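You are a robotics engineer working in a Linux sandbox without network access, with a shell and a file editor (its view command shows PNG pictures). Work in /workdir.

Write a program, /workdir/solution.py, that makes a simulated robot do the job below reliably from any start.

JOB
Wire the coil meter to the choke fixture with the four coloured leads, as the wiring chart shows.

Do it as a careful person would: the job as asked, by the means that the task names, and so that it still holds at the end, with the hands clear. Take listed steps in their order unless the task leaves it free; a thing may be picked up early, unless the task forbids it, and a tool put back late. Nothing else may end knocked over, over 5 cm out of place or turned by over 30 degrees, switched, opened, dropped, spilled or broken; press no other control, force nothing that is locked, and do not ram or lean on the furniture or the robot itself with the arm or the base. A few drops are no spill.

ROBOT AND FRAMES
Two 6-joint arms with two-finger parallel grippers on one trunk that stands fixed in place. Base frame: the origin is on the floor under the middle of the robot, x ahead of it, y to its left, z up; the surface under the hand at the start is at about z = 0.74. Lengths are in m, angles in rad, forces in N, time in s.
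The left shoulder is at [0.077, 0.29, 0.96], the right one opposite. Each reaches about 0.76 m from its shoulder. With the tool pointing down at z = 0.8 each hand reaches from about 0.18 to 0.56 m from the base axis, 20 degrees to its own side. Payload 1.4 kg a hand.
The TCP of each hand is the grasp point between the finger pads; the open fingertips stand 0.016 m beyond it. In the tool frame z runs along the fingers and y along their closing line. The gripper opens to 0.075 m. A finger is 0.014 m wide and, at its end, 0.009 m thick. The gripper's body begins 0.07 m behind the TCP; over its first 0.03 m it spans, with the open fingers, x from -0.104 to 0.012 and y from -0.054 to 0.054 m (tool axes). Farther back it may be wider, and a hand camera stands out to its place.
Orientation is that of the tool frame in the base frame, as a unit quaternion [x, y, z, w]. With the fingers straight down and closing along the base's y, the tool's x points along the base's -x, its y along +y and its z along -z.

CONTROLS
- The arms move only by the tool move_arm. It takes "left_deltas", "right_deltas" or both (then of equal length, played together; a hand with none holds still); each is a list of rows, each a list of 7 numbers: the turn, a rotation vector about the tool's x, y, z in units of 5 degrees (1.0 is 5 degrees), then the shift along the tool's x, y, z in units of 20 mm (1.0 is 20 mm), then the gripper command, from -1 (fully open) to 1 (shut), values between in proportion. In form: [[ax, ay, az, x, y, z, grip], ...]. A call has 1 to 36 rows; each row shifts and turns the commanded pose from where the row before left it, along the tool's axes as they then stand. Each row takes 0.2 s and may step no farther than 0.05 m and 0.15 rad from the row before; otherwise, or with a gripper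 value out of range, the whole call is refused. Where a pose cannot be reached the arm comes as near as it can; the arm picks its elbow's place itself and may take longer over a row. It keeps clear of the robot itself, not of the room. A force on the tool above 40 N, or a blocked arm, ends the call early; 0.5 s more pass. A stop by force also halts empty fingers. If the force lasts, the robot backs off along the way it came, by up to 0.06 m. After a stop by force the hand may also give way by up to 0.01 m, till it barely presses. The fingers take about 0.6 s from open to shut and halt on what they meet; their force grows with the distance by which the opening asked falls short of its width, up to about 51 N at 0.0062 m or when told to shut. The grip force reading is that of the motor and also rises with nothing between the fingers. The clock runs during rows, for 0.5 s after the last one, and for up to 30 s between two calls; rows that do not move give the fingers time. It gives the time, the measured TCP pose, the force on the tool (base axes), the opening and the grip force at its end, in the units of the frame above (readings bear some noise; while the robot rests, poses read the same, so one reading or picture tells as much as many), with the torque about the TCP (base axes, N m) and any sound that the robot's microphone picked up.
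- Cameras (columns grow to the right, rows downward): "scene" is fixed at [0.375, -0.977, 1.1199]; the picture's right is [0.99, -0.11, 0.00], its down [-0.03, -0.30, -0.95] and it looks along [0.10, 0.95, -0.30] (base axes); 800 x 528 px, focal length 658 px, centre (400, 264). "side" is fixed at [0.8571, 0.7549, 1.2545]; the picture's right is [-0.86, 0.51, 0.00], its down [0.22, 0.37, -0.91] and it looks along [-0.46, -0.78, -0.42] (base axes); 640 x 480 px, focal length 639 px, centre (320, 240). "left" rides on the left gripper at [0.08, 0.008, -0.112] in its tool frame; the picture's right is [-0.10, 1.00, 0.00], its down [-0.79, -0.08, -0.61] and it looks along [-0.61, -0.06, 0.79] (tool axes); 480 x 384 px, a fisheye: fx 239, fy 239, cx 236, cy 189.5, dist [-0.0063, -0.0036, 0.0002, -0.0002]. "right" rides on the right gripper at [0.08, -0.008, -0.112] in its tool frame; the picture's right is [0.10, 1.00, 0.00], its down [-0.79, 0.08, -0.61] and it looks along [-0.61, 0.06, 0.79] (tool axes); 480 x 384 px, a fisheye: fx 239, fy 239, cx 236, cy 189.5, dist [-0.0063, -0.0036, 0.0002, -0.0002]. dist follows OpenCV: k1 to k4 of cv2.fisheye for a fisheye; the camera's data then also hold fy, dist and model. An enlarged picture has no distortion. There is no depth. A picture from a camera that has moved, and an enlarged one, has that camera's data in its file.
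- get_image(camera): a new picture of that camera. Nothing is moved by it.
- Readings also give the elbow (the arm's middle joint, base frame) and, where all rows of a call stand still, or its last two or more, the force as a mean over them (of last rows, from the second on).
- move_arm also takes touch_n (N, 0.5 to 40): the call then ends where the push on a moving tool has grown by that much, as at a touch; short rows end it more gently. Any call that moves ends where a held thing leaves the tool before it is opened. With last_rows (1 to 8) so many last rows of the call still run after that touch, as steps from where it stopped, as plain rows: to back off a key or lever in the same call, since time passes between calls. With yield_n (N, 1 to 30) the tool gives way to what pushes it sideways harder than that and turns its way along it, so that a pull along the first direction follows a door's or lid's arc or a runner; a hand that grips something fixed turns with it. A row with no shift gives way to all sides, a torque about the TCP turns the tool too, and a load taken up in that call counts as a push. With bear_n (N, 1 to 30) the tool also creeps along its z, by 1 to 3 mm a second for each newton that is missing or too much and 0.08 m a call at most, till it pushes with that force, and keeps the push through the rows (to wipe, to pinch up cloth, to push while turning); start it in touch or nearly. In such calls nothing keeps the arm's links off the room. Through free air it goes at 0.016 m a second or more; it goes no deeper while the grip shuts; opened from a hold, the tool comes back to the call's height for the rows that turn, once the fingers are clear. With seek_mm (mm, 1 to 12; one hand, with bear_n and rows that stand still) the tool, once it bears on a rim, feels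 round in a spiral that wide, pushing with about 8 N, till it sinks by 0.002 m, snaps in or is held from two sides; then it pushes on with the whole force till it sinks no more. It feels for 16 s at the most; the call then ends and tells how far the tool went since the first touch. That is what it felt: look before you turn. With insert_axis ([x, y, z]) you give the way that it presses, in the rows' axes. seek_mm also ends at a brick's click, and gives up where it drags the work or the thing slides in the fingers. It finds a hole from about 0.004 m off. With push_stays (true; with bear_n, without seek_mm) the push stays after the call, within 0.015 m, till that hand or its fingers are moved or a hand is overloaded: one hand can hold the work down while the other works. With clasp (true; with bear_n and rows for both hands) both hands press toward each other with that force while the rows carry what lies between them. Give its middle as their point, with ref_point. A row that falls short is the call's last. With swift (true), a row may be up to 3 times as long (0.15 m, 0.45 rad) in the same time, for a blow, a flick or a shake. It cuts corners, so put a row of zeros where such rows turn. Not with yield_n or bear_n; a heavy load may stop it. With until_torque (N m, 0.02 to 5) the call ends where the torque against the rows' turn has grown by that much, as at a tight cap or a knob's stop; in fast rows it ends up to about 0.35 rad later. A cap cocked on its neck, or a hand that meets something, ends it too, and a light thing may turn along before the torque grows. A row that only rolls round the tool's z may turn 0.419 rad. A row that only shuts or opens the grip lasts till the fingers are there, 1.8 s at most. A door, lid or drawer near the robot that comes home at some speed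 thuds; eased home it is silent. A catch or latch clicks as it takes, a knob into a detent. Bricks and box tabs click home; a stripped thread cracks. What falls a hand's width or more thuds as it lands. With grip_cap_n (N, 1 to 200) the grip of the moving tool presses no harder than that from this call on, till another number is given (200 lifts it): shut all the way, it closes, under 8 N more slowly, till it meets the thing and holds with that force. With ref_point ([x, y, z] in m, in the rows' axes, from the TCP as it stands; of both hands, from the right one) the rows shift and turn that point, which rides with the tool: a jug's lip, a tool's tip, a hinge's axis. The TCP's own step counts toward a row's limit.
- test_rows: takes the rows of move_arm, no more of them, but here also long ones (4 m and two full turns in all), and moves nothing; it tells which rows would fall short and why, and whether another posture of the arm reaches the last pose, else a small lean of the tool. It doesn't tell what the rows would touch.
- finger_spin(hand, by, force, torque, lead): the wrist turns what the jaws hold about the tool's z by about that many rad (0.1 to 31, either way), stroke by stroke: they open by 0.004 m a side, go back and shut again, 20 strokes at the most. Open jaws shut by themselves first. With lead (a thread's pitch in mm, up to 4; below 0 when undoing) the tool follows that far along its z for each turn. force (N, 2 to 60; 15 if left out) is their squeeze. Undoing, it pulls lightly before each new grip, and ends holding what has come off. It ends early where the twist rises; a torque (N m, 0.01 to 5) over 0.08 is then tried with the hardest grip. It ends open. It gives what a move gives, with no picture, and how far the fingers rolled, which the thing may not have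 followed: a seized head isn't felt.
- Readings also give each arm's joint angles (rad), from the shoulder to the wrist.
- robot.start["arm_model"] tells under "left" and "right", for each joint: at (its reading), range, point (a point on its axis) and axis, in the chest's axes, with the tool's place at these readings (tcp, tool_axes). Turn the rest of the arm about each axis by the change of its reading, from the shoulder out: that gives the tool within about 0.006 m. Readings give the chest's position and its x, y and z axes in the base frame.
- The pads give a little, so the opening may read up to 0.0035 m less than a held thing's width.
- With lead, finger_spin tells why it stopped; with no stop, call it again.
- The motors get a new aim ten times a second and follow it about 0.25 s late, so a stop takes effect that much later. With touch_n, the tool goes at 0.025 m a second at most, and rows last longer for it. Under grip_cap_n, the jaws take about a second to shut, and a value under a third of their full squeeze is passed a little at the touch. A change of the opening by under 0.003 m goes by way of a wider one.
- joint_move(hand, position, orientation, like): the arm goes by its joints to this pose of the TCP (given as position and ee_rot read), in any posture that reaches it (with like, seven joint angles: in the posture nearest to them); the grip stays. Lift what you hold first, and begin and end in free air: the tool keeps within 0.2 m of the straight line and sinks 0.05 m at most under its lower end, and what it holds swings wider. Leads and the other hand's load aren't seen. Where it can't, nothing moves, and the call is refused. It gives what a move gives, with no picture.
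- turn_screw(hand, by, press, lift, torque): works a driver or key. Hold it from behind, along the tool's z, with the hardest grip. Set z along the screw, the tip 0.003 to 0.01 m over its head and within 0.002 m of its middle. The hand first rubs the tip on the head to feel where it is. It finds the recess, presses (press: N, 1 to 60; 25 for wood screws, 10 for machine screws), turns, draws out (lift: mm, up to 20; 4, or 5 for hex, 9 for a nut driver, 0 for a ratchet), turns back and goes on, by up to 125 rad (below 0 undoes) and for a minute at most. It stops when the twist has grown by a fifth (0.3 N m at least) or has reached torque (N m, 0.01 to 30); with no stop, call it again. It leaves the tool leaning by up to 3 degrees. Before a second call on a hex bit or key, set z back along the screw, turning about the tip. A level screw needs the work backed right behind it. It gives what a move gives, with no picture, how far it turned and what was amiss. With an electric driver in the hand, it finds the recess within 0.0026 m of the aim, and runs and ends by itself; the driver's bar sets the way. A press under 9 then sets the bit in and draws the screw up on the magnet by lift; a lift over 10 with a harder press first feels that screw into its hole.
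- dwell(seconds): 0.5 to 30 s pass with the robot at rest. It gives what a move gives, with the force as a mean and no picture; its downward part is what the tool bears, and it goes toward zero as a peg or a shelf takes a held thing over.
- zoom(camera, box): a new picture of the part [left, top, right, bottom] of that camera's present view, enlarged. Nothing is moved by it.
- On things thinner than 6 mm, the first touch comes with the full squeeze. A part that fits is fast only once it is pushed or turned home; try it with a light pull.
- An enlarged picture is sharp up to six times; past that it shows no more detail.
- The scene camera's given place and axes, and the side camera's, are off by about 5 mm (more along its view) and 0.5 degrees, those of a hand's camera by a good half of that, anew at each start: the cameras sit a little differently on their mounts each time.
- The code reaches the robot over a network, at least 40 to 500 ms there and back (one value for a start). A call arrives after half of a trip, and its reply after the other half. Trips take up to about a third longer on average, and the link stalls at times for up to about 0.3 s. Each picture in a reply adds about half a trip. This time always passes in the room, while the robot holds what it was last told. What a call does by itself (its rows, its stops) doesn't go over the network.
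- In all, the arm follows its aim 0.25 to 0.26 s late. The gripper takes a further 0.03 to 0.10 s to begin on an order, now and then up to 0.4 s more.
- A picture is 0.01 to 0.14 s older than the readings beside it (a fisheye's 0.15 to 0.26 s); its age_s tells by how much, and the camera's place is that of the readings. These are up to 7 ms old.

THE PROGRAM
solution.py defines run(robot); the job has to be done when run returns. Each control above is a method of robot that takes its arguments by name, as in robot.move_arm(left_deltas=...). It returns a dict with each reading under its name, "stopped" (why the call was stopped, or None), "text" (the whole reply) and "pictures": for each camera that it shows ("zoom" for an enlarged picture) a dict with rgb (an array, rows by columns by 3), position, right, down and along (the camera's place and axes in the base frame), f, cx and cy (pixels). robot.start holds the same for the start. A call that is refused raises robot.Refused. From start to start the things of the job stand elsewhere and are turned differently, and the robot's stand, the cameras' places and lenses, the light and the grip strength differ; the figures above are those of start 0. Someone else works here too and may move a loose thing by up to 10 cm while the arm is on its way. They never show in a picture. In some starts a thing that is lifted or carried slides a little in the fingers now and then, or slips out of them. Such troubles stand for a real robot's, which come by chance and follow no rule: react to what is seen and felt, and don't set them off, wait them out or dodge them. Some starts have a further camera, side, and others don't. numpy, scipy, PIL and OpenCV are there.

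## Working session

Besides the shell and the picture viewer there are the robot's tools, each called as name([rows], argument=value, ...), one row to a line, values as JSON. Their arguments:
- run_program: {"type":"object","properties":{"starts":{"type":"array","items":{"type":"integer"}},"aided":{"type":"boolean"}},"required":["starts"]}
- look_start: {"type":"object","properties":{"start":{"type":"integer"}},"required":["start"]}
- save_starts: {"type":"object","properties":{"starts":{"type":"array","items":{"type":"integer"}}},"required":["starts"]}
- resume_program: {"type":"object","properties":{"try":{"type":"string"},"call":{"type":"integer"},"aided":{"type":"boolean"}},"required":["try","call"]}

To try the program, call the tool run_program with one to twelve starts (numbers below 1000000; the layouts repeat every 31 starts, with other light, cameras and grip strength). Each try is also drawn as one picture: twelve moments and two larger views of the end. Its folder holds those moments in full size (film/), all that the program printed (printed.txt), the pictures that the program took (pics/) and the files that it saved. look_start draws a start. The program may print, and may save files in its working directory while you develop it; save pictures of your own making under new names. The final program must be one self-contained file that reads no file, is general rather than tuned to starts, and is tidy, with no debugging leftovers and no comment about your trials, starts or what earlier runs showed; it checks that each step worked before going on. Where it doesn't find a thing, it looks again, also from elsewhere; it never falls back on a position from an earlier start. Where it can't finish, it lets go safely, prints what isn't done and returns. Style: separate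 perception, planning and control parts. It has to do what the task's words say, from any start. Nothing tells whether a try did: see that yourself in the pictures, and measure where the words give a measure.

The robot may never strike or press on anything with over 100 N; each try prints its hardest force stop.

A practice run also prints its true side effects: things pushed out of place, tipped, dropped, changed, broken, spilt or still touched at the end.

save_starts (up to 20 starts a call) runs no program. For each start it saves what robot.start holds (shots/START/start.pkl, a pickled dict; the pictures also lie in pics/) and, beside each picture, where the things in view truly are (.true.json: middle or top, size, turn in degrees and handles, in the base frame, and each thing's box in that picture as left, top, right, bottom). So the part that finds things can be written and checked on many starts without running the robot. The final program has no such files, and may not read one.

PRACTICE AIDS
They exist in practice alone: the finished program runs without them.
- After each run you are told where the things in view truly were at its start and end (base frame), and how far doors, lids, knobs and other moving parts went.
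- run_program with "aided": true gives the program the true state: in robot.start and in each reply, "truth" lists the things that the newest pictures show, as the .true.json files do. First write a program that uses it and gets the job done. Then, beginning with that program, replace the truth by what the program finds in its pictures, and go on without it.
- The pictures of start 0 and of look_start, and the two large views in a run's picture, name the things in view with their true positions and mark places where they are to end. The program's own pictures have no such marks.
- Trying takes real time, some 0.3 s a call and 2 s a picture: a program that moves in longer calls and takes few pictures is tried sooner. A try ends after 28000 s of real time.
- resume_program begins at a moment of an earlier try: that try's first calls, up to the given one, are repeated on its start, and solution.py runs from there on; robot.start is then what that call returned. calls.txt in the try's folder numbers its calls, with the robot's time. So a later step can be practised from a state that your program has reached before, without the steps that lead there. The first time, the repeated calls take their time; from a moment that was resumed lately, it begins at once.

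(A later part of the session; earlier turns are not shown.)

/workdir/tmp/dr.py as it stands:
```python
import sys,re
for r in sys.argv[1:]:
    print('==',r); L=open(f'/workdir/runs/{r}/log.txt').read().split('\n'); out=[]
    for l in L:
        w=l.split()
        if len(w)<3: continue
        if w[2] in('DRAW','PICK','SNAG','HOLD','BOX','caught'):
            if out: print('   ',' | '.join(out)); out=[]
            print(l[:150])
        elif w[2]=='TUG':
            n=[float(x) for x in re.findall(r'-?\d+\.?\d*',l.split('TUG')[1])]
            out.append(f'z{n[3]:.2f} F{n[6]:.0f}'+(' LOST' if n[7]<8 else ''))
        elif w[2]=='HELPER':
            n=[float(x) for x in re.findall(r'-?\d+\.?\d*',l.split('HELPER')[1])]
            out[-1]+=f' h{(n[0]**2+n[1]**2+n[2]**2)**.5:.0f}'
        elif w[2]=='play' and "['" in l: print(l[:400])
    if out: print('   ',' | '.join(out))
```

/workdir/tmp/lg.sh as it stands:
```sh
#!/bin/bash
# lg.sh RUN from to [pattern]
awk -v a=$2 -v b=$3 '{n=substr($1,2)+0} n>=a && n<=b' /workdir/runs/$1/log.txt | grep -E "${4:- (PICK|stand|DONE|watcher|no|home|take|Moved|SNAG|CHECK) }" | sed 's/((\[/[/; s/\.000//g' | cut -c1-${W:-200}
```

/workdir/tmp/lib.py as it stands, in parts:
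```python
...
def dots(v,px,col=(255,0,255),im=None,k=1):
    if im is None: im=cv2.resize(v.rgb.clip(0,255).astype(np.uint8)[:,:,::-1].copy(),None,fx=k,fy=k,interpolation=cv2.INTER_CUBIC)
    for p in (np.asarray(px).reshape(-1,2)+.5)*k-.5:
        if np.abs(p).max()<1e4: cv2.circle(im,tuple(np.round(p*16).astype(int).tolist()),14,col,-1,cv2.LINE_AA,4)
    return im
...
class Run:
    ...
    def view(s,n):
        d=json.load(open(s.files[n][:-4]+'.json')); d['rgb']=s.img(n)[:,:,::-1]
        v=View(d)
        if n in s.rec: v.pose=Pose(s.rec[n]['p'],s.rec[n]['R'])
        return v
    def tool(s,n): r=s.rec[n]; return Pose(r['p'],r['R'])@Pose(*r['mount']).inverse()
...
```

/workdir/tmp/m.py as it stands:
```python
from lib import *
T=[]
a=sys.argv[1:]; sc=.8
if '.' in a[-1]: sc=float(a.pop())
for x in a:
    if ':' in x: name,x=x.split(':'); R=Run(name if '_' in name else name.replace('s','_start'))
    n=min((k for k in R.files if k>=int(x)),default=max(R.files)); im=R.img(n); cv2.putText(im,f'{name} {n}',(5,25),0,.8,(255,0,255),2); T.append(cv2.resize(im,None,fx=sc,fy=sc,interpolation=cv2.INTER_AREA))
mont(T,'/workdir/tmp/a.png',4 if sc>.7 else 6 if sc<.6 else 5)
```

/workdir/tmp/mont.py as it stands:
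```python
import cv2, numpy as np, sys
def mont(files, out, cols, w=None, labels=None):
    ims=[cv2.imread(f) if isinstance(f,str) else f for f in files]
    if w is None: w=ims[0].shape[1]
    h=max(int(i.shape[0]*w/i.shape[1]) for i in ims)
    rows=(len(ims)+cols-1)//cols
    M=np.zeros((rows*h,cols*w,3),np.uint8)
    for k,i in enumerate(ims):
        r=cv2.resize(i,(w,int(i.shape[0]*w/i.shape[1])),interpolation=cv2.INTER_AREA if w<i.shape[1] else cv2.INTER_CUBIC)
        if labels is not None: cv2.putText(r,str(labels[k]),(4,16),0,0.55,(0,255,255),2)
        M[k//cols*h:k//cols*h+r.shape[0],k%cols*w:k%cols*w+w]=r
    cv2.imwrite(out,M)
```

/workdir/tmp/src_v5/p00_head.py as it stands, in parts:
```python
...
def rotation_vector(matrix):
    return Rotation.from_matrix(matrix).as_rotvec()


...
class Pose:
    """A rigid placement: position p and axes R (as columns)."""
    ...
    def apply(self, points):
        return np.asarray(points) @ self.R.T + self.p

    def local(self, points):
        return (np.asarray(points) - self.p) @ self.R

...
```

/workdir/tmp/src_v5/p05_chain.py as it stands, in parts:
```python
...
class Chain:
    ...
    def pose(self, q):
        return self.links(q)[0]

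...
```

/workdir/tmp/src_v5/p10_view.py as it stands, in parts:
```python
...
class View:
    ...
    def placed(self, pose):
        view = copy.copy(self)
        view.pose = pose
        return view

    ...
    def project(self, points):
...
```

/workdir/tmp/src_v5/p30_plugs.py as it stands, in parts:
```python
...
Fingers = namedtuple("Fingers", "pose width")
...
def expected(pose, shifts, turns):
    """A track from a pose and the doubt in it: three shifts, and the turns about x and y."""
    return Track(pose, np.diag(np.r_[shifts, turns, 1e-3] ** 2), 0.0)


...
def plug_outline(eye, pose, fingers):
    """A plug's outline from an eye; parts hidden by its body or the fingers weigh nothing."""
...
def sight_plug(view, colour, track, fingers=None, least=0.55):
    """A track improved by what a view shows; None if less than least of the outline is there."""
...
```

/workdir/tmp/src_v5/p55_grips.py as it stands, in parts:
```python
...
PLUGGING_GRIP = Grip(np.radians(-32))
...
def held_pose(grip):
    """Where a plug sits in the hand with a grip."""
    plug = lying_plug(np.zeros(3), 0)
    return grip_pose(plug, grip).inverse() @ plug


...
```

View /workdir/tmp/a.png

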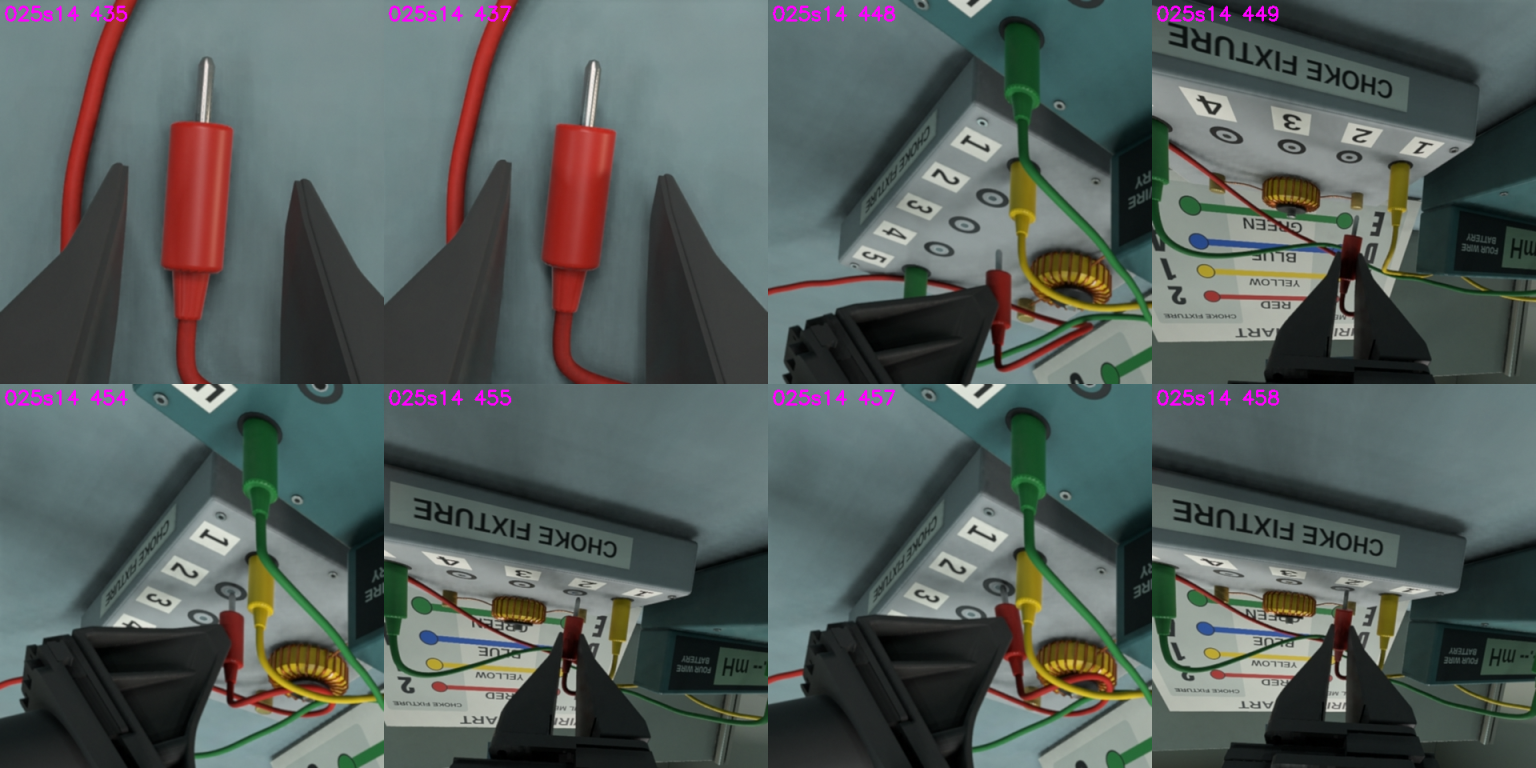

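```bash
cd /workdir/tmp; sed -n 1,150p ../src/p10_view.py
```

```text
# ======================================================================
# Perception: pictures
# ======================================================================

class View:
    """A picture with its camera model; the camera's axes are right, down, along."""

    def __init__(self, data):
        axes = np.transpose([data["right"], data["down"], data["along"]])
        self.pose = Pose(data["position"], nearest_rotation(axes))
        self.f = float(data["f"])
        self.focal = np.array([self.f, data.get("fy", self.f)], float)
        self.centre = np.array([data["cx"], data["cy"]], float) - 0.5
        self.fisheye = np.array(data["dist"], float) if data.get("model") == "fisheye" else None
        self.rgb = np.asarray(data["rgb"], np.float32)
        self.green = np.ascontiguousarray(self.rgb[..., 1])
        self.size = np.array(self.rgb.shape[1::-1])

    def placed(self, pose):
        view = copy.copy(self)
        view.pose = pose
        return view

    def _stretch(self, angle):
        k, a = self.fisheye, angle * angle
        return 1 + a * (k[0] + a * (k[1] + a * (k[2] + a * k[3])))

    def project(self, points):
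        q = self.pose.local(points)
        if self.fisheye is None:
            plane = q[..., :2] / np.maximum(q[..., 2:], 1e-4)
        else:
            radius = np.linalg.norm(q[..., :2], axis=-1, keepdims=True) + 1e-12
            angle = np.minimum(np.arctan2(radius, q[..., 2:]), 1.8)
            plane = q[..., :2] / radius * angle * self._stretch(angle)
        return plane * self.focal + self.centre

    def rays(self, pixels):
        plane = (np.asarray(pixels, float) - self.centre) / self.focal
        if self.fisheye is None:
            q = np.concatenate([plane, np.ones_like(plane[..., :1])], -1)
        else:
            radius = np.linalg.norm(plane, axis=-1, keepdims=True) + 1e-12
            angle = radius
            for _ in range(4):
                angle = radius / self._stretch(angle)
            q = np.concatenate([plane / radius * np.sin(angle), np.cos(angle)], -1)
        return unit(q) @ self.pose.R.T

    def on_level(self, pixels, height):
        rays = self.rays(pixels)
        return self.pose.p + rays * (height - self.pose.p[2]) / np.minimum(rays[..., 2:], -0.02)

    def shows(self, pixels, margin=2):
        return np.all((pixels >= margin) & (pixels <= self.size - 1 - margin), axis=-1)

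    def scale_at(self, point):
        """Pixels per metre at a point."""
        q = self.pose.local(point)
        return self.f / (np.linalg.norm(q) if self.fisheye is not None else max(q[2], 1e-3))


def sample(image, pixels):
    """Values of an image at a two-dimensional array of pixel positions."""
    pixels = np.asarray(pixels, np.float32)
    return cv2.remap(image, pixels[..., 0], pixels[..., 1], cv2.INTER_LINEAR,
                     borderMode=cv2.BORDER_REPLICATE)


class Plan:
    """A view redrawn as a map of one level: columns run along x, rows along y."""

    def __init__(self, view, height, cell):
        grid = np.stack(np.meshgrid(*[np.linspace(0, n - 1, 25) for n in view.size]), axis=-1)
        reach = 1.25 * (view.pose.p[2] - height)
        seen = np.clip(view.on_level(grid, height), view.pose.p - reach, view.pose.p + reach)
        xs, ys = (np.arange(seen[..., k].min(), seen[..., k].max() + cell, cell) for k in (0, 1))
        self.cell = cell
        self.points = np.stack([*np.meshgrid(xs, ys), np.full((len(ys), len(xs)), height)], -1)
        self.pixels = view.project(self.points)
        self.valid = view.shows(self.pixels)

    def of(self, image):
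        return sample(image, self.pixels)


def peaks(score, apart, least):
    """Cells of the local maxima of a score, best first."""
    size = 2 * int(apart) + 1
    cells = np.argwhere((score >= cv2.dilate(score, np.ones((size, size)))) & (score > least))
    return sorted(map(tuple, cells), key=lambda cell: -score[cell])


def edge_normals(view, points, tangents, rising):
    """Where modelled edges lie in a view, and their normals there towards the rising side."""
    pixels = view.project(points)
    normals = unit(view.project(points + 1e-4 * tangents) - pixels)[:, ::-1] * [1, -1]
    side = np.sum((view.project(points + 1e-4 * rising) - pixels) * normals, axis=1)
    return pixels, normals * np.where(side < 0, -1, 1)[:, None]


def find_edges(image, pixels, normals, reach):
    """The clearest rise in value along each normal: its offset and its height."""
    offsets = np.arange(-reach - 2, reach + 2.01, 0.5)
    profile = sample(image, pixels[:, None] + offsets[None, :, None] * normals[:, None])
    rise = cv2.GaussianBlur(profile[:, 2:] - profile[:, :-2], (7, 1), 1.3)
    offsets = offsets[1:-1]
    favour = np.exp(-0.5 * (offsets / (reach + 1.0)) ** 2)
    best = np.argmax((rise * favour)[:, 2:-2], axis=1) + 2
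    rows = np.arange(len(best))
    for _ in range(2):
        best = np.clip(best + np.argmax([rise[rows, best + k] for k in (-1, 0, 1)], axis=0) - 1,
                       1, len(offsets) - 2)
    before, peak, after = (rise[rows, best + k] for k in (-1, 0, 1))
    fine = np.clip(0.5 * (after - before) / np.maximum(2 * peak - before - after, 1e-6), -1, 1)
    is_peak = (peak >= before) & (peak >= after)
    return offsets[best] + 0.5 * fine, np.where(is_peak, np.maximum(peak, 0), 0)


Fit = namedtuple("Fit", "pose met doubt")


def fit_outline(view, image, outline, guess, spread, reaches, least_rise):
    """Move a modelled thing until its outline lies on the picture's edges.

    outline(pose) gives points, their tangents, the directions in which the image's value
    rises, and weights. spread is the doubt in the guess: three shifts and
    three turns along the thing's own axes. The result tells which points met an edge, and
    the covariance that is left.
    """
    pose, stiffness = guess, 1 / np.asarray(spread) ** 2
    for reach in reaches:
        points, tangents, rising, weights = outline(pose)
        pixels, normals = edge_normals(view, points, tangents, rising)
        offsets, rise = find_edges(image, pixels, normals, reach)
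        trust = weights * view.shows(pixels) * np.clip(rise / least_rise - 0.5, 0, 1)

        moves = [np.tile(axis, (len(points), 1)) for axis in pose.R.T]
        moves += [np.cross(axis, points - pose.p) for axis in pose.R.T]
        slopes = np.stack([np.sum((view.project(points + 1e-5 * m) - pixels) * normals, axis=1)
                           for m in moves], axis=1) / 1e-5
        drift = np.r_[(pose.p - guess.p) @ pose.R, rotation_vector(pose.R @ guess.R.T) @ pose.R]
        left = offsets
        for tolerance in reach * np.array([1.0, 0.6, 0.4, 0.3]) + 0.15:
            w = trust / (1 + (left / tolerance) ** 2) ** 2 / max(tolerance, 0.7) ** 2
            doubt = np.linalg.inv((slopes.T * w) @ slopes + np.diag(stiffness))
            step = doubt @ (slopes.T @ (w * offsets) - stiffness * drift)
            left = offsets - slopes @ step
        pose = pose @ Pose(step[:3], rotation(step[3:]))
    return Fit(pose, (trust > 0.3 * weights) & (weights > 0) & (np.abs(left) < 1.2), doubt)
```

```bash
cd /workdir/tmp; cat > t40.py <<'E'
from lib import *
R=Run('025_start14'); T=[]
for n in (449,452,455,513,516):
    v=R.view(n); tool=R.tool(n); r=R.rec[n]
    v=v.placed(Pose(*r['mount']))
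    h=held_pose(PLUGGING_GRIP); h=Pose(h.apply([-.005,0,.002]),h.R)
    f=Fingers(Pose(np.zeros(3)),r['width'])
    t=expected(h,[.0003,.002,.003],[.1,.01])
    for k in range(2):
        t=sight_plug(v,'red',expected(t.pose,[.0003,.002,.003],[.1,.01]),f,.4)
    print(n,r['width'],held_pose(PLUGGING_GRIP).local(t.pose.p)*1e3,rotation_vector(held_pose(PLUGGING_GRIP).R.T@t.pose.R)*57.3)
    pts,_,_,sh=plug_outline(v.pose.p,t.pose,f)
    im=dots(v,v.project(np.vstack([pts[sh>0],[t.pose.apply([0,0,z]) for z in (.016,.02,.024,.029)]])),k=3)
    c=(v.project(t.pose.apply([0,0,.01]))*3).astype(int); T.append(im[c[1]-190:c[1]+190,c[0]-150:c[0]+150])
mont(T,'a.png',5)
E
python t40.py
```

```text
sight red 0.757 28 [-0.12   0.779 -0.897 -9.138 -0.055  0.   ] [ 0.119 -0.061  0.026  0.413  0.061 -0.   ]
sight red 0.703 26 [-0.067 -0.714 -0.049  1.905  0.011  0.   ] [ 0.065  0.032  0.    -0.103 -0.012  0.   ]
449 0.011 [-5.002 -0.111  1.058] [-6.923  0.005  0.   ]
sight red 0.73 27 [-0.095  0.867 -1.112 -9.605 -0.     0.   ] [ 0.095 -0.062  0.034  0.451  0.006 -0.   ]
sight red 0.658 25 [-0.044 -0.892 -0.016  2.228  0.062  0.   ] [ 0.043  0.043 -0.    -0.125 -0.063  0.   ]
452 0.0109 [-5.002 -0.232  0.89 ] [-7.051  0.005  0.002]
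sight red 0.73 27 [  0.181   0.959  -0.934 -10.055  -0.516   0.   ] [-0.188 -0.059  0.037  0.544  0.522 -0.   ]
sight red 0.658 25 [ 0.004 -1.043  0.065  2.685 -0.077  0.   ] [-0.005  0.055  0.    -0.144  0.075  0.   ]
455 0.0109 [-5.001 -0.244  1.142] [-6.97   0.002 -0.02 ]
sight red 0.675 27 [-0.08  -0.104  0.486 -7.536  0.056  0.   ] [ 0.079 -0.021 -0.014  0.325 -0.052 -0.   ]
sight red 0.718 28 [-0.061  1.072  0.025 -3.431 -0.132  0.   ] [ 0.062 -0.064  0.001  0.212  0.134 -0.   ]
513 0.0111 [-4.999  0.934  2.323] [-10.431   0.006  -0.002]
sight red 0.659 27 [-0.046 -0.166  0.448 -7.748  0.017  0.   ] [ 0.046 -0.02  -0.011  0.339 -0.013 -0.   ]
sight red 0.718 28 [-0.079  1.083  0.054 -3.402 -0.095  0.   ] [ 0.08  -0.063 -0.001  0.198  0.097 -0.   ]
516 0.0111 [-4.999  0.886  2.319] [-10.613   0.006  -0.003]
```

View /workdir/tmp/a.png

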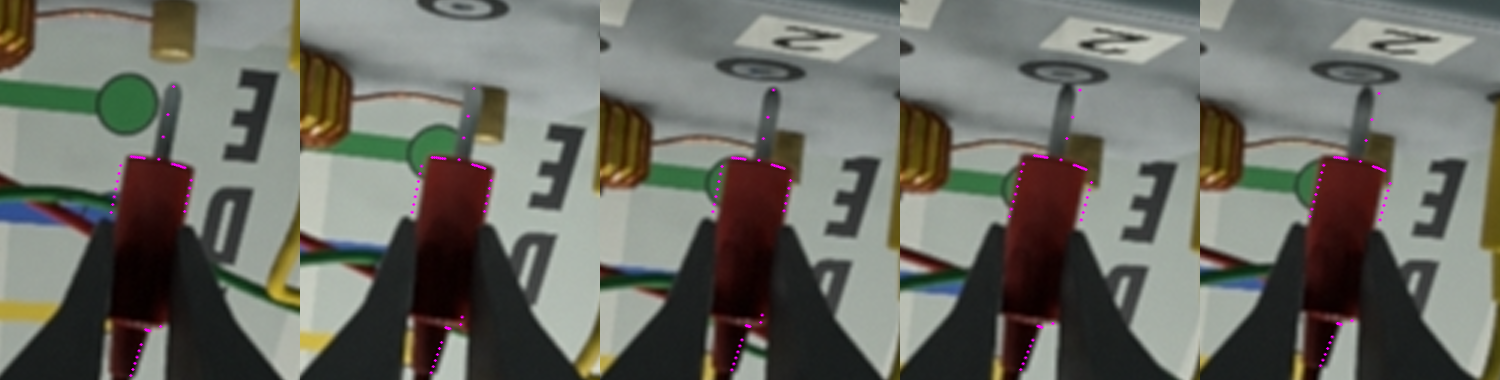

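```bash
cd /workdir/tmp; ls ../runs/025_start24/film; python - <<'E'
from lib import *
import glob
fs=sorted(glob.glob('/workdir/runs/025_start24/film/*'))
R=Run('025_start24')
for n,r in R.rec.items():
    if n<160: print(n,[(t['name'][:3],t['centre']) for t in r['truth'] if t['name'] in('red plug','green plug') or 'fixture' in t['name']])
E
python dr.py 025_start24 025_start14 025_start3; python m.py 025s24:22 27 37 72
```

```text
00_0s.png
01_44s.png
02_97s.png
03_140s.png
04_199s.png
05_285s.png
06_443s.png
07_615s.png
08_765s.png
09_895s.png
10_1108s.png
11_1238s.png
1 [('red', [0.326, -0.047, 0.746]), ('red', [0.331, -0.09, 0.746]), ('gre', [0.325, -0.18, 0.746]), ('gre', [0.35, -0.216, 0.746]), ('cho', [0.544, -0.023, 0.773])]
2 [('red', [0.326, -0.047, 0.746]), ('red', [0.331, -0.09, 0.746]), ('gre', [0.325, -0.18, 0.746]), ('gre', [0.35, -0.216, 0.746]), ('cho', [0.544, -0.023, 0.773])]
3 [('red', [0.326, -0.047, 0.746]), ('red', [0.331, -0.09, 0.746]), ('gre', [0.325, -0.18, 0.746]), ('gre', [0.35, -0.216, 0.746]), ('cho', [0.544, -0.023, 0.773])]
4 [('red', [0.326, -0.047, 0.746]), ('red', [0.331, -0.09, 0.746]), ('gre', [0.325, -0.18, 0.746]), ('gre', [0.35, -0.216, 0.746]), ('cho', [0.544, -0.023, 0.773])]
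5 [('red', [0.326, -0.047, 0.746]), ('red', [0.331, -0.09, 0.746]), ('gre', [0.325, -0.18, 0.746]), ('gre', [0.35, -0.216, 0.746]), ('cho', [0.544, -0.023, 0.773])]
6 [('red', [0.326, -0.047, 0.746]), ('red', [0.331, -0.09, 0.746]), ('gre', [0.325, -0.18, 0.746]), ('gre', [0.35, -0.216, 0.746]), ('cho', [0.544, -0.023, 0.773])]
9 [('red', [0.326, -0.047, 0.746]), ('red', [0.331, -0.09, 0.746]), ('gre', [0.325, -0.18, 0.746]), ('gre', [0.35, -0.216, 0.746]), ('cho', [0.544, -0.023, 0.773])]
11 [('red', [0.326, -0.047, 0.746]), ('red', [0.331, -0.09, 0.746]), ('gre', [0.325, -0.18, 0.746]), ('gre', [0.35, -0.216, 0.746]), ('cho', [0.544, -0.023, 0.773])]
13 [('red', [0.326, -0.047, 0.746]), ('red', [0.331, -0.09, 0.746]), ('gre', [0.325, -0.18, 0.746]), ('gre', [0.35, -0.216, 0.746])]
15 [('red', [0.326, -0.047, 0.746]), ('red', [0.331, -0.09, 0.746]), ('gre', [0.325, -0.18, 0.746]), ('gre', [0.35, -0.216, 0.746])]
18 [('red', [0.326, -0.047, 0.746]), ('red', [0.331, -0.09, 0.746]), ('gre', [0.325, -0.18, 0.746]), ('gre', [0.35, -0.216, 0.746]), ('cho', [0.544, -0.023, 0.773])]
20 [('red', [0.326, -0.047, 0.746]), ('red', [0.331, -0.09, 0.746]), ('gre', [0.325, -0.18, 0.746]), ('gre', [0.35, -0.216, 0.746]), ('cho', [0.544, -0.023, 0.773])]
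22 [('red', [0.326, -0.047, 0.746]), ('red', [0.331, -0.09, 0.746]), ('gre', [0.325, -0.18, 0.746]), ('gre', [0.35, -0.216, 0.746]), ('cho', [0.544, -0.023, 0.773])]
24 [('red', [0.326, -0.047, 0.746]), ('red', [0.331, -0.09, 0.746]), ('gre', [0.325, -0.18, 0.746]), ('gre', [0.35, -0.216, 0.746]), ('cho', [0.544, -0.023, 0.773])]
27 [('red', [0.326, -0.047, 0.746]), ('red', [0.331, -0.09, 0.746]), ('gre', [0.325, -0.18, 0.746]), ('gre', [0.35, -0.216, 0.746]), ('cho', [0.544, -0.023, 0.773])]
28 [('red', [0.326, -0.047, 0.746]), ('red', [0.331, -0.09, 0.746]), ('gre', [0.325, -0.18, 0.746]), ('gre', [0.35, -0.216, 0.746]), ('cho', [0.544, -0.023, 0.773])]
30 [('red', [0.326, -0.047, 0.746]), ('red', [0.331, -0.09, 0.746]), ('gre', [0.325, -0.18, 0.746]), ('gre', [0.35, -0.216, 0.746]), ('cho', [0.544, -0.023, 0.773])]
32 [('red', [0.326, -0.047, 0.746]), ('red', [0.331, -0.09, 0.746]), ('gre', [0.325, -0.18, 0.746]), ('gre', [0.35, -0.216, 0.746]), ('cho', [0.544, -0.023, 0.773])]
34 [('red', [0.326, -0.047, 0.746]), ('red', [0.331, -0.09, 0.746]), ('gre', [0.325, -0.18, 0.746]), ('gre', [0.35, -0.216, 0.746]), ('cho', [0.544, -0.023, 0.773])]
37 [('red', [0.326, -0.047, 0.746]), ('red', [0.331, -0.09, 0.747]), ('gre', [0.326, -0.181, 0.747]), ('gre', [0.35, -0.217, 0.747]), ('cho', [0.544, -0.023, 0.773])]
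71 [('red', [0.229, -0.027, 0.057]), ('red', [0.214, -0.084, 0.056]), ('gre', [0.367, -0.371, 0.746]), ('gre', [0.344, -0.221, 0.747]), ('cho', [0.545, -0.024, 0.771])]
74 [('red', [0.229, -0.027, 0.057]), ('red', [0.214, -0.084, 0.056]), ('gre', [0.367, -0.371, 0.746]), ('gre', [0.344, -0.221, 0.747]), ('cho', [0.545, -0.024, 0.771])]
75 [('red', [0.229, -0.027, 0.057]), ('red', [0.214, -0.084, 0.056]), ('gre', [0.367, -0.371, 0.746]), ('gre', [0.344, -0.221, 0.747]), ('cho', [0.545, -0.024, 0.771])]
77 [('red', [0.229, -0.027, 0.057]), ('red', [0.214, -0.084, 0.056]), ('gre', [0.367, -0.371, 0.746]), ('gre', [0.344, -0.221, 0.747]), ('cho', [0.545, -0.024, 0.771])]
79 [('red', [0.229, -0.027, 0.057]), ('red', [0.214, -0.084, 0.056]), ('gre', [0.367, -0.371, 0.746]), ('gre', [0.344, -0.221, 0.747]), ('cho', [0.545, -0.024, 0.771])]
81 [('red', [0.229, -0.027, 0.057]), ('red', [0.214, -0.084, 0.056]), ('gre', [0.367, -0.371, 0.746]), ('gre', [0.344, -0.221, 0.747]), ('cho', [0.545, -0.024, 0.771])]
84 [('red', [0.229, -0.027, 0.057]), ('red', [0.214, -0.084, 0.056]), ('gre', [0.367, -0.371, 0.746]), ('gre', [0.344, -0.221, 0.747]), ('cho', [0.545, -0.024, 0.771])]
119 [('red', [0.229, -0.028, 0.057]), ('red', [0.216, -0.084, 0.057]), ('gre', [0.367, -0.371, 0.746]), ('gre', [0.344, -0.221, 0.747]), ('cho', [0.545, -0.024, 0.771])]
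122 [('red', [0.229, -0.028, 0.057]), ('red', [0.216, -0.084, 0.057]), ('gre', [0.367, -0.371, 0.746]), ('gre', [0.344, -0.221, 0.747]), ('cho', [0.545, -0.024, 0.771])]
124 [('red', [0.229, -0.028, 0.057]), ('red', [0.216, -0.084, 0.057]), ('gre', [0.367, -0.371, 0.746]), ('gre', [0.344, -0.221, 0.747]), ('cho', [0.545, -0.024, 0.771])]
127 [('red', [0.229, -0.028, 0.057]), ('red', [0.216, -0.084, 0.057]), ('gre', [0.367, -0.371, 0.746]), ('gre', [0.344, -0.221, 0.747])]
130 [('red', [0.229, -0.028, 0.057]), ('red', [0.216, -0.084, 0.057]), ('gre', [0.367, -0.371, 0.746]), ('gre', [0.344, -0.221, 0.747]), ('cho', [0.545, -0.024, 0.771])]
133 [('red', [0.229, -0.028, 0.057]), ('red', [0.216, -0.084, 0.057]), ('gre', [0.367, -0.371, 0.746]), ('gre', [0.344, -0.221, 0.747]), ('cho', [0.545, -0.024, 0.771])]
135 [('red', [0.229, -0.028, 0.057]), ('red', [0.216, -0.084, 0.057]), ('gre', [0.367, -0.371, 0.746]), ('gre', [0.344, -0.221, 0.747])]
138 [('red', [0.229, -0.028, 0.057]), ('red', [0.216, -0.084, 0.057]), ('gre', [0.367, -0.371, 0.746]), ('gre', [0.344, -0.221, 0.747]), ('cho', [0.545, -0.024, 0.771])]
141 [('red', [0.229, -0.028, 0.057]), ('red', [0.216, -0.084, 0.057]), ('gre', [0.367, -0.371, 0.746]), ('gre', [0.344, -0.221, 0.747]), ('cho', [0.545, -0.024, 0.771])]
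143 [('red', [0.229, -0.028, 0.057]), ('red', [0.216, -0.084, 0.057]), ('gre', [0.367, -0.371, 0.746]), ('gre', [0.344, -0.221, 0.747])]
146 [('red', [0.229, -0.028, 0.057]), ('red', [0.216, -0.084, 0.057]), ('gre', [0.367, -0.371, 0.746]), ('gre', [0.344, -0.221, 0.747]), ('cho', [0.545, -0.024, 0.771])]
149 [('red', [0.229, -0.028, 0.057]), ('red', [0.216, -0.084, 0.057]), ('gre', [0.367, -0.371, 0.746]), ('gre', [0.344, -0.221, 0.747]), ('cho', [0.545, -0.024, 0.771])]
151 [('red', [0.229, -0.028, 0.057]), ('red', [0.216, -0.084, 0.057]), ('gre', [0.367, -0.371, 0.746]), ('gre', [0.344, -0.221, 0.747])]
152 [('red', [0.229, -0.028, 0.057]), ('red', [0.216, -0.084, 0.057]), ('gre', [0.367, -0.371, 0.746]), ('gre', [0.344, -0.221, 0.747])]
154 [('red', [0.229, -0.028, 0.057]), ('red', [0.216, -0.084, 0.057]), ('gre', [0.367, -0.371, 0.746]), ('gre', [0.344, -0.221, 0.747])]
156 [('red', [0.229, -0.028, 0.057]), ('red', [0.216, -0.084, 0.057]), ('gre', [0.367, -0.371, 0.746]), ('gre', [0.344, -0.221, 0.747])]
158 [('red', [0.229, -0.028, 0.057]), ('red', [0.216, -0.084, 0.057]), ('gre', [0.367, -0.371, 0.746]), ('gre', [0.344, -0.221, 0.747])]
== 025_start24
#24 47s caught {'blue': array([0.476, 0.228, 0.74 ]), 'red': array([ 0.46, -0.08,  0.74]), 'green': array([ 0.46 , -0.088,  0.74 ])}
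#28 51s DRAW green [0.460 -0.088 0.740]
#28 51s PICK green right [0.321 -0.178 0.745] (0.419 False 0.000) False ([0.360 -0.370 0.746] 180.0) (([0.325 -0.180 0.746] -56.0 90) ([0.350 -0.216 0
#40 73s HOLD left [0.498 0.075 0.790] [0.496 0.074 0.789] [-0.4 -0.7 9.9] 0.167
    z0.80 F-0 h0 | z0.84 F-0 h0 | z0.87 F-1 h0 | z0.90 F-7 h0 | z0.95 F-10 h0 | z1.01 F-9 h0 | z1.07 F-8 h0 | z1.12 F-5 h1 | z1.21 F-0 h1 | z1.27 F-5 h1 | z1.30 F2 h1 | z1.30 F-0 h1 | z1.29 F1 h1 | z1.26 F-1 h1 | z1.20 F0 h1 | z1.15 F-0 h1 | z1.10 F-1 h1 | z1.04 F-0 h1 | z0.99 F-1 h1 | z0.93 F1 h1 | z0.88 F0 h1 | z0.83 F2 h1 | z0.78 F-1 h1 | z0.77 F0 h1
#75 140s DRAW blue [0.476 0.228 0.740]
#75 140s PICK blue left [0.336 0.313 0.746] (0.419 False 0.000) False ([0.330 0.470 0.746] 180.0) (([0.349 0.353 0.746] -104.0 90) ([0.338 0.311 0.746
#88 164s HOLD right [0.474 0.124 0.804] [0.474 0.124 0.800] [-1.3 -0.8 7.6] 0.096
    z0.80 F-1 h0 | z0.84 F-0 h0 | z0.87 F-1 h0 | z0.92 F-1 h0 | z0.98 F-1 h0 | z1.04 F-1 h0 | z1.10 F2 h0 | z1.16 F0 h0 | z1.21 F-0 h0 | z1.28 F-3 h0 | z1.30 F-0 h0 | z1.30 F0 h0 | z1.29 F-0 h0 | z1.25 F1 h0 | z1.20 F1 h0 | z1.15 F-0 h0 | z1.10 F-2 h0 | z1.04 F-1 h0 | z0.99 F1 h0 | z0.93 F1 h0 | z0.88 F-0 h0 | z0.83 F1 h0 | z0.78 F-1 h0 | z0.76 F-0 h0
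#149 296s DRAW red [0.460 -0.080 0.740]
#152 302s PICK yellow left [0.462 0.499 0.747] (-0.559 False 0.000) False None (([0.491 0.531 0.746] -129.0 90) ([0.464 0.497 0.747] -129.0 90))
#192 376s PICK yellow left [0.497 0.537 0.748] (-0.559 False 0.000) False None (([0.498 0.536 0.747] -146.0 90) ([0.504 0.251 0.800] -86.0 2))
#237 454s PICK green right [0.346 -0.221 0.744] (-0.559 False 0.000) False None (([0.367 -0.371 0.746] -92.0 90) ([0.344 -0.221 0.747] 75.0 90))
#277 525s PICK green right [0.430 -0.345 0.745] (-0.559 False 0.000) False None (([0.432 -0.340 0.747] 159.0 90) ([0.499 -0.089 0.786] 19.0 1))
== 025_start14
#24 48s caught {'blue': array([0.428, 0.18 , 0.74 ]), 'red': array([ 0.504, -0.204,  0.74 ])}
#27 52s DRAW red [0.504 -0.204 0.740]
#27 52s PICK red right [0.308 -0.263 0.746] (0.419 False 0.000) False ([0.353 -0.484 0.746] -165.0) (([0.283 -0.219 0.746] -72.0 90) ([0.296 -0.261 0.
#34 63s DRAW red [0.504 -0.204 0.740]
#34 63s PICK red right [0.308 -0.263 0.746] (0.209 False 0.000) False ([0.353 -0.484 0.746] -165.0) (([0.283 -0.219 0.746] -72.0 90) ([0.296 -0.261 0.
#47 89s HOLD left [0.487 -0.017 0.790] [0.486 -0.017 0.789] [0.2 0.4 10.5] 0.145
    z0.80 F-1 h0 | z0.83 F-0 h0 | z0.86 F-0 h0 | z0.89 F-1 h0 | z0.94 F-2 h0 | z0.98 F-6 h0 | z1.04 F-6 h0 | z1.09 F-8 h0 | z1.14 F-9 h0 | z1.19 F-8 h0 | z1.25 F-8 h0 | z1.25 F-2 h0 | z1.25 F-7 h0 | z1.24 F-12 h0 | z1.25 F-2 h0 | z1.20 F0 h0 | z1.15 F-0 h0 | z1.10 F-1 h0 | z1.05 F-0 h0 | z0.99 F-1 h0 | z0.94 F0 h0 | z0.89 F0 h0 | z0.83 F0 h0 | z0.78 F-0 h0 | z0.76 F1 h0
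#83 162s DRAW blue [0.428 0.180 0.740]
#83 162s PICK blue left [0.360 0.225 0.745] (0.419 False 0.000) False ([0.353 0.446 0.746] 165.0) (([0.373 0.265 0.746] -123.0 90) ([0.349 0.227 0.746
#95 185s HOLD right [0.438 0.025 0.804] [0.437 0.025 0.803] [0.1 -0.6 10.0] 0.077
    z0.80 F-9 h0 | z0.84 F-10 h0 | z0.89 F-12 h0 | z0.94 F-11 h0 | z1.00 F-9 h3 | z1.06 F-8 h5 | z1.11 F-11 h6 | z1.15 F-10 h6 | z1.23 F-8 h8 | z1.25 F-6 h9 | z1.25 F-4 h9 | z1.25 F-12 h9 | z1.23 F-2 h9 | z1.20 F0 h9 | z1.15 F-1 h9 | z1.10 F0 h9 | z1.05 F-2 h10 | z0.99 F-0 h9 | z0.94 F-1 h9 | z0.88 F0 h9 | z0.83 F1 h9 | z0.79 F1 h9 | z0.78 F4 h9
#128 252s PICK yellow left [0.440 0.480 0.749] (0.000 False 0.000) True ([0.368 0.356 0.746] 180.0) (([0.419 0.509 0.746] -72.0 90) ([0.432 0.468 0.74
#137 265s PICK yellow left [0.441 0.482 0.753] (0.209 False 0.000) True ([0.368 0.356 0.746] 180.0) (([0.419 0.509 0.746] -72.0 90) ([0.432 0.468 0.74
#158 297s PICK yellow left [0.438 0.473 0.753] (-0.209 False 0.000) True ([0.368 0.356 0.746] 180.0) (([0.419 0.509 0.747] -72.0 90) ([0.433 0.461 0.7
#179 332s SNAG 26.9 [0.436 0.364 0.866]
#187 343s DRAW yellow [0.517 0.232 0.740]
#187 343s PICK yellow left [0.365 0.362 0.746] (0.419 False 0.000) False ([0.338 0.476 0.746] 180.0) (([0.410 0.516 0.747] -114.0 90) ([0.354 0.353 0.
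#199 368s HOLD right [0.444 0.045 0.804] [0.443 0.044 0.802] [-1.2 -1.0 10.3] 0.186
    z0.79 F-1 h0 | z0.83 F0 h0 | z0.86 F0 h0 | z0.89 F-1 h0 | z0.95 F-1 h0 | z1.00 F-2 h0 | z1.06 F-0 h0 | z1.12 F-3 h0 | z1.19 F-4 h0 | z1.23 F-1 h0 | z1.30 F-2 h0 | z1.30 F1 h0 | z1.29 F1 h0 | z1.29 F-0 h0 | z1.25 F2 h0 | z1.20 F1 h0 | z1.15 F-0 h0 | z1.10 F-2 h0 | z1.04 F-1 h0 | z0.98 F-0 h0 | z0.93 F-0 h0 | z0.88 F1 h0 | z0.83 F0 h0 | z0.78 F-0 h0 | z0.76 F-1 h0
#235 438s PICK yellow left [0.346 0.482 0.747] (-0.559 False 0.000) False None (([0.457 0.323 0.747] 69.0 90) ([0.336 0.475 0.749] 80.0 99))
#279 518s PICK yellow left [0.469 0.316 0.747] (0.000 False 0.000) True ([0.368 0.356 0.746] 180.0) (([0.453 0.311 0.747] -88.0 90) ([0.476 0.166 0.80
#341 630s PICK green right [0.330 -0.340 0.745] (-0.559 False 0.000) False None (([0.313 -0.338 0.746] -62.0 90) ([0.333 -0.377 0.746] -61.0 90))
#381 707s PICK green right [0.357 -0.393 0.745] (-0.559 False 0.000) False None (([0.499 -0.178 0.786] -83.0 1) ([0.344 -0.390 0.747] 119.0 90))
#431 800s PICK red right [0.458 -0.369 0.746] (-0.559 False 0.000) False None (([0.455 -0.361 0.747] -36.0 90) ([0.318 -0.457 0.747] 98.0 90))
#483 903s PICK red right [0.482 -0.367 0.747] (-0.559 False 0.000) False None (([0.474 -0.362 0.747] -56.0 90) ([0.353 -0.397 0.747] 93.0 90))
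== 025_start3
#24 45s caught {'blue': array([0.492, 0.208, 0.74 ])}
#31 56s DRAW blue [0.492 0.208 0.740]
#31 56s PICK blue left [0.418 0.266 0.745] (0.419 False 0.000) False ([0.365 0.379 0.746] 180.0) (([0.435 0.301 0.746] -127.0 90) ([0.408 0.266 0.746]
#43 79s HOLD right [0.487 0.027 0.804] [0.487 0.024 0.802] [-0.6 1.0 9.2] 0.105
    z0.80 F-3 h0 | z0.84 F-8 h0 | z0.88 F-9 h0 | z0.93 F-8 h0 | z0.99 F-8 h0 | z1.05 F-7 h0 | z1.13 F3 h0 | z1.19 F-1 h0 | z1.23 F-2 h0 | z1.30 F-0 h0 | z1.30 F2 h0 | z1.30 F2 h0 | z1.29 F1 h0 | z1.24 F-3 h0 | z1.20 F1 h0 | z1.14 F-3 h0 | z1.09 F-2 h0 | z1.04 F0 h0 | z0.99 F-0 h0 | z0.93 F1 h0 | z0.87 F-0 h0 | z0.82 F1 h0 | z0.78 F-1 h0 | z0.76 F-1 h0
#77 142s PICK yellow left [0.382 0.437 0.745] (0.000 False 0.000) True ([0.350 0.349 0.746] 180.0) (([0.363 0.473 0.746] -79.0 90) ([0.371 0.430 0.746
#139 242s PICK yellow left [0.402 0.453 0.745] (-0.559 False 0.000) False None (([0.396 0.448 0.747] -136.0 90) ([0.503 0.151 0.800] -103.0 1))
#182 319s PICK green right [0.345 -0.393 0.745] (-0.559 False 0.000) False None (([0.336 -0.393 0.746] -88.0 90) ([0.335 -0.415 0.746] -85.0 90))
#194 335s PICK green right [0.345 -0.413 0.744] (-0.559 False 0.000) False None (([0.335 -0.392 0.747] -88.0 90) ([0.334 -0.415 0.747] -86.0 90))
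#206 352s PICK green right [0.344 -0.391 0.745] (0.000 False 0.000) True ([0.380 -0.371 0.746] -165.0) (([0.334 -0.391 0.746] -89.0 90) ([0.333 -0.416
#268 454s PICK green right [0.412 -0.416 0.746] (-0.559 False 0.000) False None (([0.485 -0.183 0.786] -73.0 0) ([0.403 -0.415 0.747] -55.0 90))
#313 533s PICK red right [0.467 -0.270 0.745] (0.000 False 0.000) True ([0.365 -0.311 0.746] 180.0) (([0.453 -0.255 0.746] -83.0 90) ([0.459 -0.270 0.
#322 545s PICK red right [0.511 -0.254 0.744] (0.000 False 0.000) True ([0.380 -0.281 0.746] 165.0) (([0.453 -0.255 0.746] -83.0 90) ([0.459 -0.270 0.
#329 553s PICK red right [0.468 -0.272 0.745] (0.209 False 0.000) True ([0.365 -0.311 0.746] 180.0) (([0.453 -0.255 0.746] -83.0 90) ([0.459 -0.270 0.
#338 567s PICK red right [0.469 -0.272 0.745] (-0.209 False 0.000) True ([0.365 -0.311 0.746] 180.0) (([0.453 -0.255 0.746] -83.0 90) ([0.459 -0.270 0
#347 580s PICK red right [0.468 -0.271 0.746] (0.419 False 0.000) True ([0.365 -0.311 0.746] 180.0) (([0.453 -0.255 0.746] -83.0 90) ([0.459 -0.270 0.
#356 592s PICK red right [0.468 -0.270 0.746] (0.593 False 0.000) True ([0.365 -0.311 0.746] 180.0) (([0.454 -0.255 0.746] -83.0 90) ([0.459 -0.270 0.
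#365 605s PICK red right [0.475 -0.270 0.744] (0.000 False 0.009) False None (([0.459 -0.252 0.746] -83.0 90) ([0.465 -0.269 0.747] -72.0 90))
#382 632s PICK red right [0.468 -0.255 0.745] (0.000 False 0.000) True ([0.395 -0.281 0.746] 150.0) (([0.458 -0.253 0.747] -82.0 90) ([0.467 -0.277 0.
#440 736s PICK red right [0.573 -0.221 0.745] (0.593 False 0.000) False ([0.350 -0.011 0.746] -105.0) (([0.476 -0.075 0.786] -36.0 0) ([0.559 -0.226 0
#467 779s PICK red left [0.390 -0.003 0.744] (-0.209 False 0.000) True ([0.365 0.019 0.746] -105.0) (([0.476 -0.075 0.786] -36.0 0) ([0.382 -0.010 0.7
#515 872s PICK red left [0.370 0.011 0.745] (-0.209 False 0.000) True ([0.365 0.019 0.746] -105.0) (([0.476 -0.075 0.786] -35.0 0) ([0.362 0.011 0.747
#562 935s PICK red left [0.386 0.038 0.746] (0.000 False 0.000) True ([0.365 0.049 0.746] -105.0) (([0.476 -0.075 0.786] -34.0 0) ([0.379 0.037 0.747]
#604 1012s PICK red left [0.367 0.050 0.745] (0.000 False 0.000) True ([0.365 0.049 0.746] -105.0) (([0.476 -0.075 0.786] -34.0 0) ([0.360 0.050 0.747
#663 1112s PICK blue left [0.424 0.254 0.746] (-0.559 False 0.000) False None (([0.416 0.251 0.747] -31.0 90) ([0.355 0.382 0.747] -97.0 90))
#718 1213s PICK blue left [0.393 0.378 0.745] (-0.559 False 0.000) False None (([0.504 0.079 0.801] -68.0 1) ([0.385 0.379 0.747] 62.0 90))
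#734 1236s SNAG 19.4 [0.516 0.152 0.918]
#744 1252s DRAW blue [0.482 0.213 0.740]
#744 1252s PICK blue left [0.398 0.380 0.745] (0.419 False 0.000) False ([0.335 0.379 0.746] 150.0) (([0.503 0.079 0.801] -68.0 1) ([0.390 0.379 0.747
#756 1273s HOLD right [0.485 0.026 0.804] [0.490 0.031 0.821] [-2.9 -2.3 10.4] 0.211
    z0.80 F-0 h0 | z0.84 F1 h0 | z0.87 F-1 h0 | z0.91 F-1 h0 | z0.97 F-1 h0 | z1.03 F-3 h0 | z1.09 F-2 h0 | z1.15 F-1 h0 | z1.19 F-1 h0 | z1.15 F0 h0 | z1.10 F0 h0 | z1.06 F1 h0 | z1.01 F0 h0 | z0.96 F0 h0 | z0.92 F0 h0 | z0.87 F-1 h0 | z0.83 F0 h0 | z0.79 F0 h0 | z0.77 F-0 h0
#788 1332s PICK blue left [0.333 0.380 0.745] (-0.559 False 0.000) False None (([0.503 0.079 0.801] -68.0 0) ([0.324 0.379 0.746] 60.0 90))
#801 1353s SNAG 15.1 [0.460 0.178 0.896]
#811 1368s DRAW blue [0.473 0.213 0.740]
#811 1368s PICK blue left [0.331 0.380 0.745] (0.419 False 0.000) False ([0.380 0.409 0.746] 150.0) (([0.503 0.079 0.801] -68.0 0) ([0.323 0.378 0.747
#823 1390s HOLD right [0.486 0.026 0.804] [0.487 0.026 0.816] [-1.9 -2.8 9.7] 0.243
    z0.79 F-1 h0 | z0.83 F-1 h0 | z0.85 F0 h0 | z0.87 F-1 h0 | z0.92 F-1 h0 | z0.97 F1 h0 | z1.04 F-1 h0 | z1.09 F-2 h0 | z1.15 F-0 h0 | z1.19 F0 h0 | z1.14 F1 h0 | z1.10 F-2 h0 | z1.06 F-2 h0 | z1.01 F-1 h0 | z0.96 F0 h0 | z0.91 F0 h0 | z0.86 F-1 h1 | z0.81 F1 h1 | z0.77 F1 h1 | z0.76 F-0 h1
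#856 1451s PICK blue left [0.385 0.402 0.745] (-0.559 False 0.000) False None (([0.503 0.079 0.801] -68.0 0) ([0.376 0.402 0.747] 50.0 90))
#872 1477s SNAG 2.3 [0.480 0.059 0.903]
#884 1497s PICK blue left [0.383 0.385 0.746] (-0.559 False 0.000) False None (([0.503 0.079 0.801] -68.0 0) ([0.374 0.384 0.749] -16.0 79))
```

View /workdir/tmp/a.png

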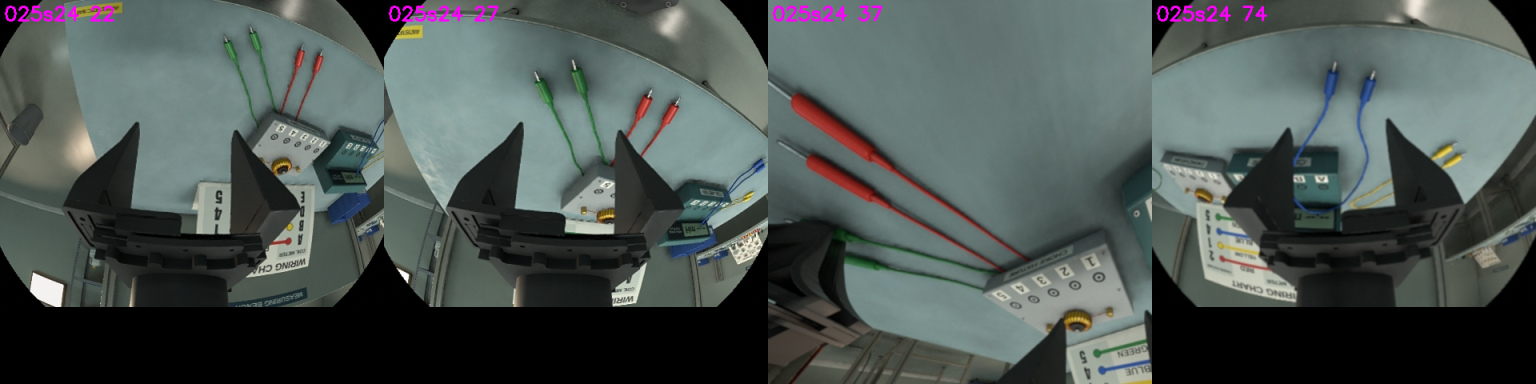

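```bash
cd /workdir/tmp; python m.py 025s3:661 700 712 715 741 786 808 881; W=200 ./lg.sh 025_start3 725 740 " (play|SNAG) "; W=250 ./lg.sh 025_start3 865 878 " (play|SNAG) "
```

```text
#725 1222s play left 3 [0.398 0.376 0.762] strain 2.5 F (0.300 -0.900 -0.300) w 0.030 
#726 1224s play left 3 [0.398 0.377 0.762] strain 3.7 F (-1.700 -0.900 1.700) w 0.030 
#728 1226s play left 2 [0.398 0.378 0.763] strain 1.523 F (0.200 -0.400 0.400) w 0.011 
#729 1228s play left 5 [0.432 0.383 0.807] strain 6.1 F (2.1 -1 -0.500) w 0.011 
#730 1229s play left 5 [0.471 0.386 0.871] strain 7.7 F (5.5 0.200 -0.600) w 0.011 
#731 1231s play left 5 [0.503 0.359 0.905] strain 12.2 F (-0.600 1.200 0.100) w 0.011 
#732 1233s play left 4 [0.515 0.304 0.911] strain 13.4 F (-0.700 0.100 0) w 0.011 
#733 1234s play left 5 [0.522 0.228 0.911] strain 14.0 F (1.500 -0.400 0.300) w 0.011 
#734 1236s play left 5 [0.516 0.152 0.918] strain 19.4 F (-1.400 0.900 -0.300) w 0.011 
#734 1236s SNAG 19.4 [0.516 0.152 0.918]
#735 1238s play left 6 [0.518 0.226 0.912] strain 12.0 F (-4.3 1.300 -0.700) w 0.011 
#736 1240s play left 5 [0.513 0.303 0.908] strain 10.6 F (1.600 -0.500 -0.200) w 0.011 
#737 1242s play left 6 [0.490 0.391 0.905] strain 10.1 F (-0.800 0.100 -1.500) w 0.011 
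#738 1244s play left 6 [0.448 0.386 0.835] strain 8.3 F (0.600 -0.100 -0.300) w 0.011 
#739 1246s play left 6 [0.403 0.378 0.763] strain 4.7 F (2.1 0.200 0.700) w 0.011 
#740 1247s play left 2 [0.404 0.379 0.762] strain 3.0 F (0.500 -0.200 0.400) w 0.026 
#865 1465s play left 5 [0.401 0.400 0.816] strain 5.5 F (0.300 -0.900 -1) w 0.010 
#866 1467s play left 5 [0.419 0.401 0.890] strain 8.1 F (-2.2 -0.800 0.100) w 0.010 
#867 1468s play left 5 [0.453 0.348 0.902] strain 12.2 F (-2.6 0.400 -0.100) w 0.010 
#868 1470s play left 5 [0.475 0.289 0.900] strain 13.6 F (-2.4 0.500 0.400) w 0.010 
#869 1472s play left 5 [0.488 0.225 0.899] strain 14.3 F (-5.3 1.900 -1.500) w 0.010 
#870 1474s play left 6 [0.492 0.140 0.901] strain 14.6 F (-4.1 3.6 -1.800) w 0.010 
#871 1476s play left 5 [0.483 0.070 0.905] strain 13.8 F (2.8 -1.200 0.200) w 0.010 
#872 1477s play left 5 [0.480 0.059 0.903] strain 54.4 F (0.600 -1 -0.300) w 0.010 (left hand out of reach, approached as far as the arm can: row 2 (row 2: joint 4 at its end (1 is at the shoulder); short by 0.025 m and 0.035 rad))
#872 1477s SNAG 2.3 [0.480 0.059 0.903]
#873 1479s play left 6 [0.465 0.079 0.901] strain 4.0 F (-0.900 1.300 0.600) w 0.010 
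#874 1481s play left 6 [0.475 0.165 0.902] strain 2.7 F (0.900 -0.700 -0.200) w 0.010 
#875 1483s play left 6 [0.465 0.265 0.906] strain 6.5 F (0.900 -0.900 -0.300) w 0.010 
#876 1485s play left 6 [0.436 0.356 0.913] strain 11.8 F (0.900 -0.400 -0.200) w 0.010 
#877 1487s play left 6 [0.399 0.411 0.877] strain 19.2 F (0.400 0.100 0.300) w 0.010 
#878 1489s play left 6 [0.372 0.414 0.775] strain 24.2 F (0.200 0 1) w 0.010 
```

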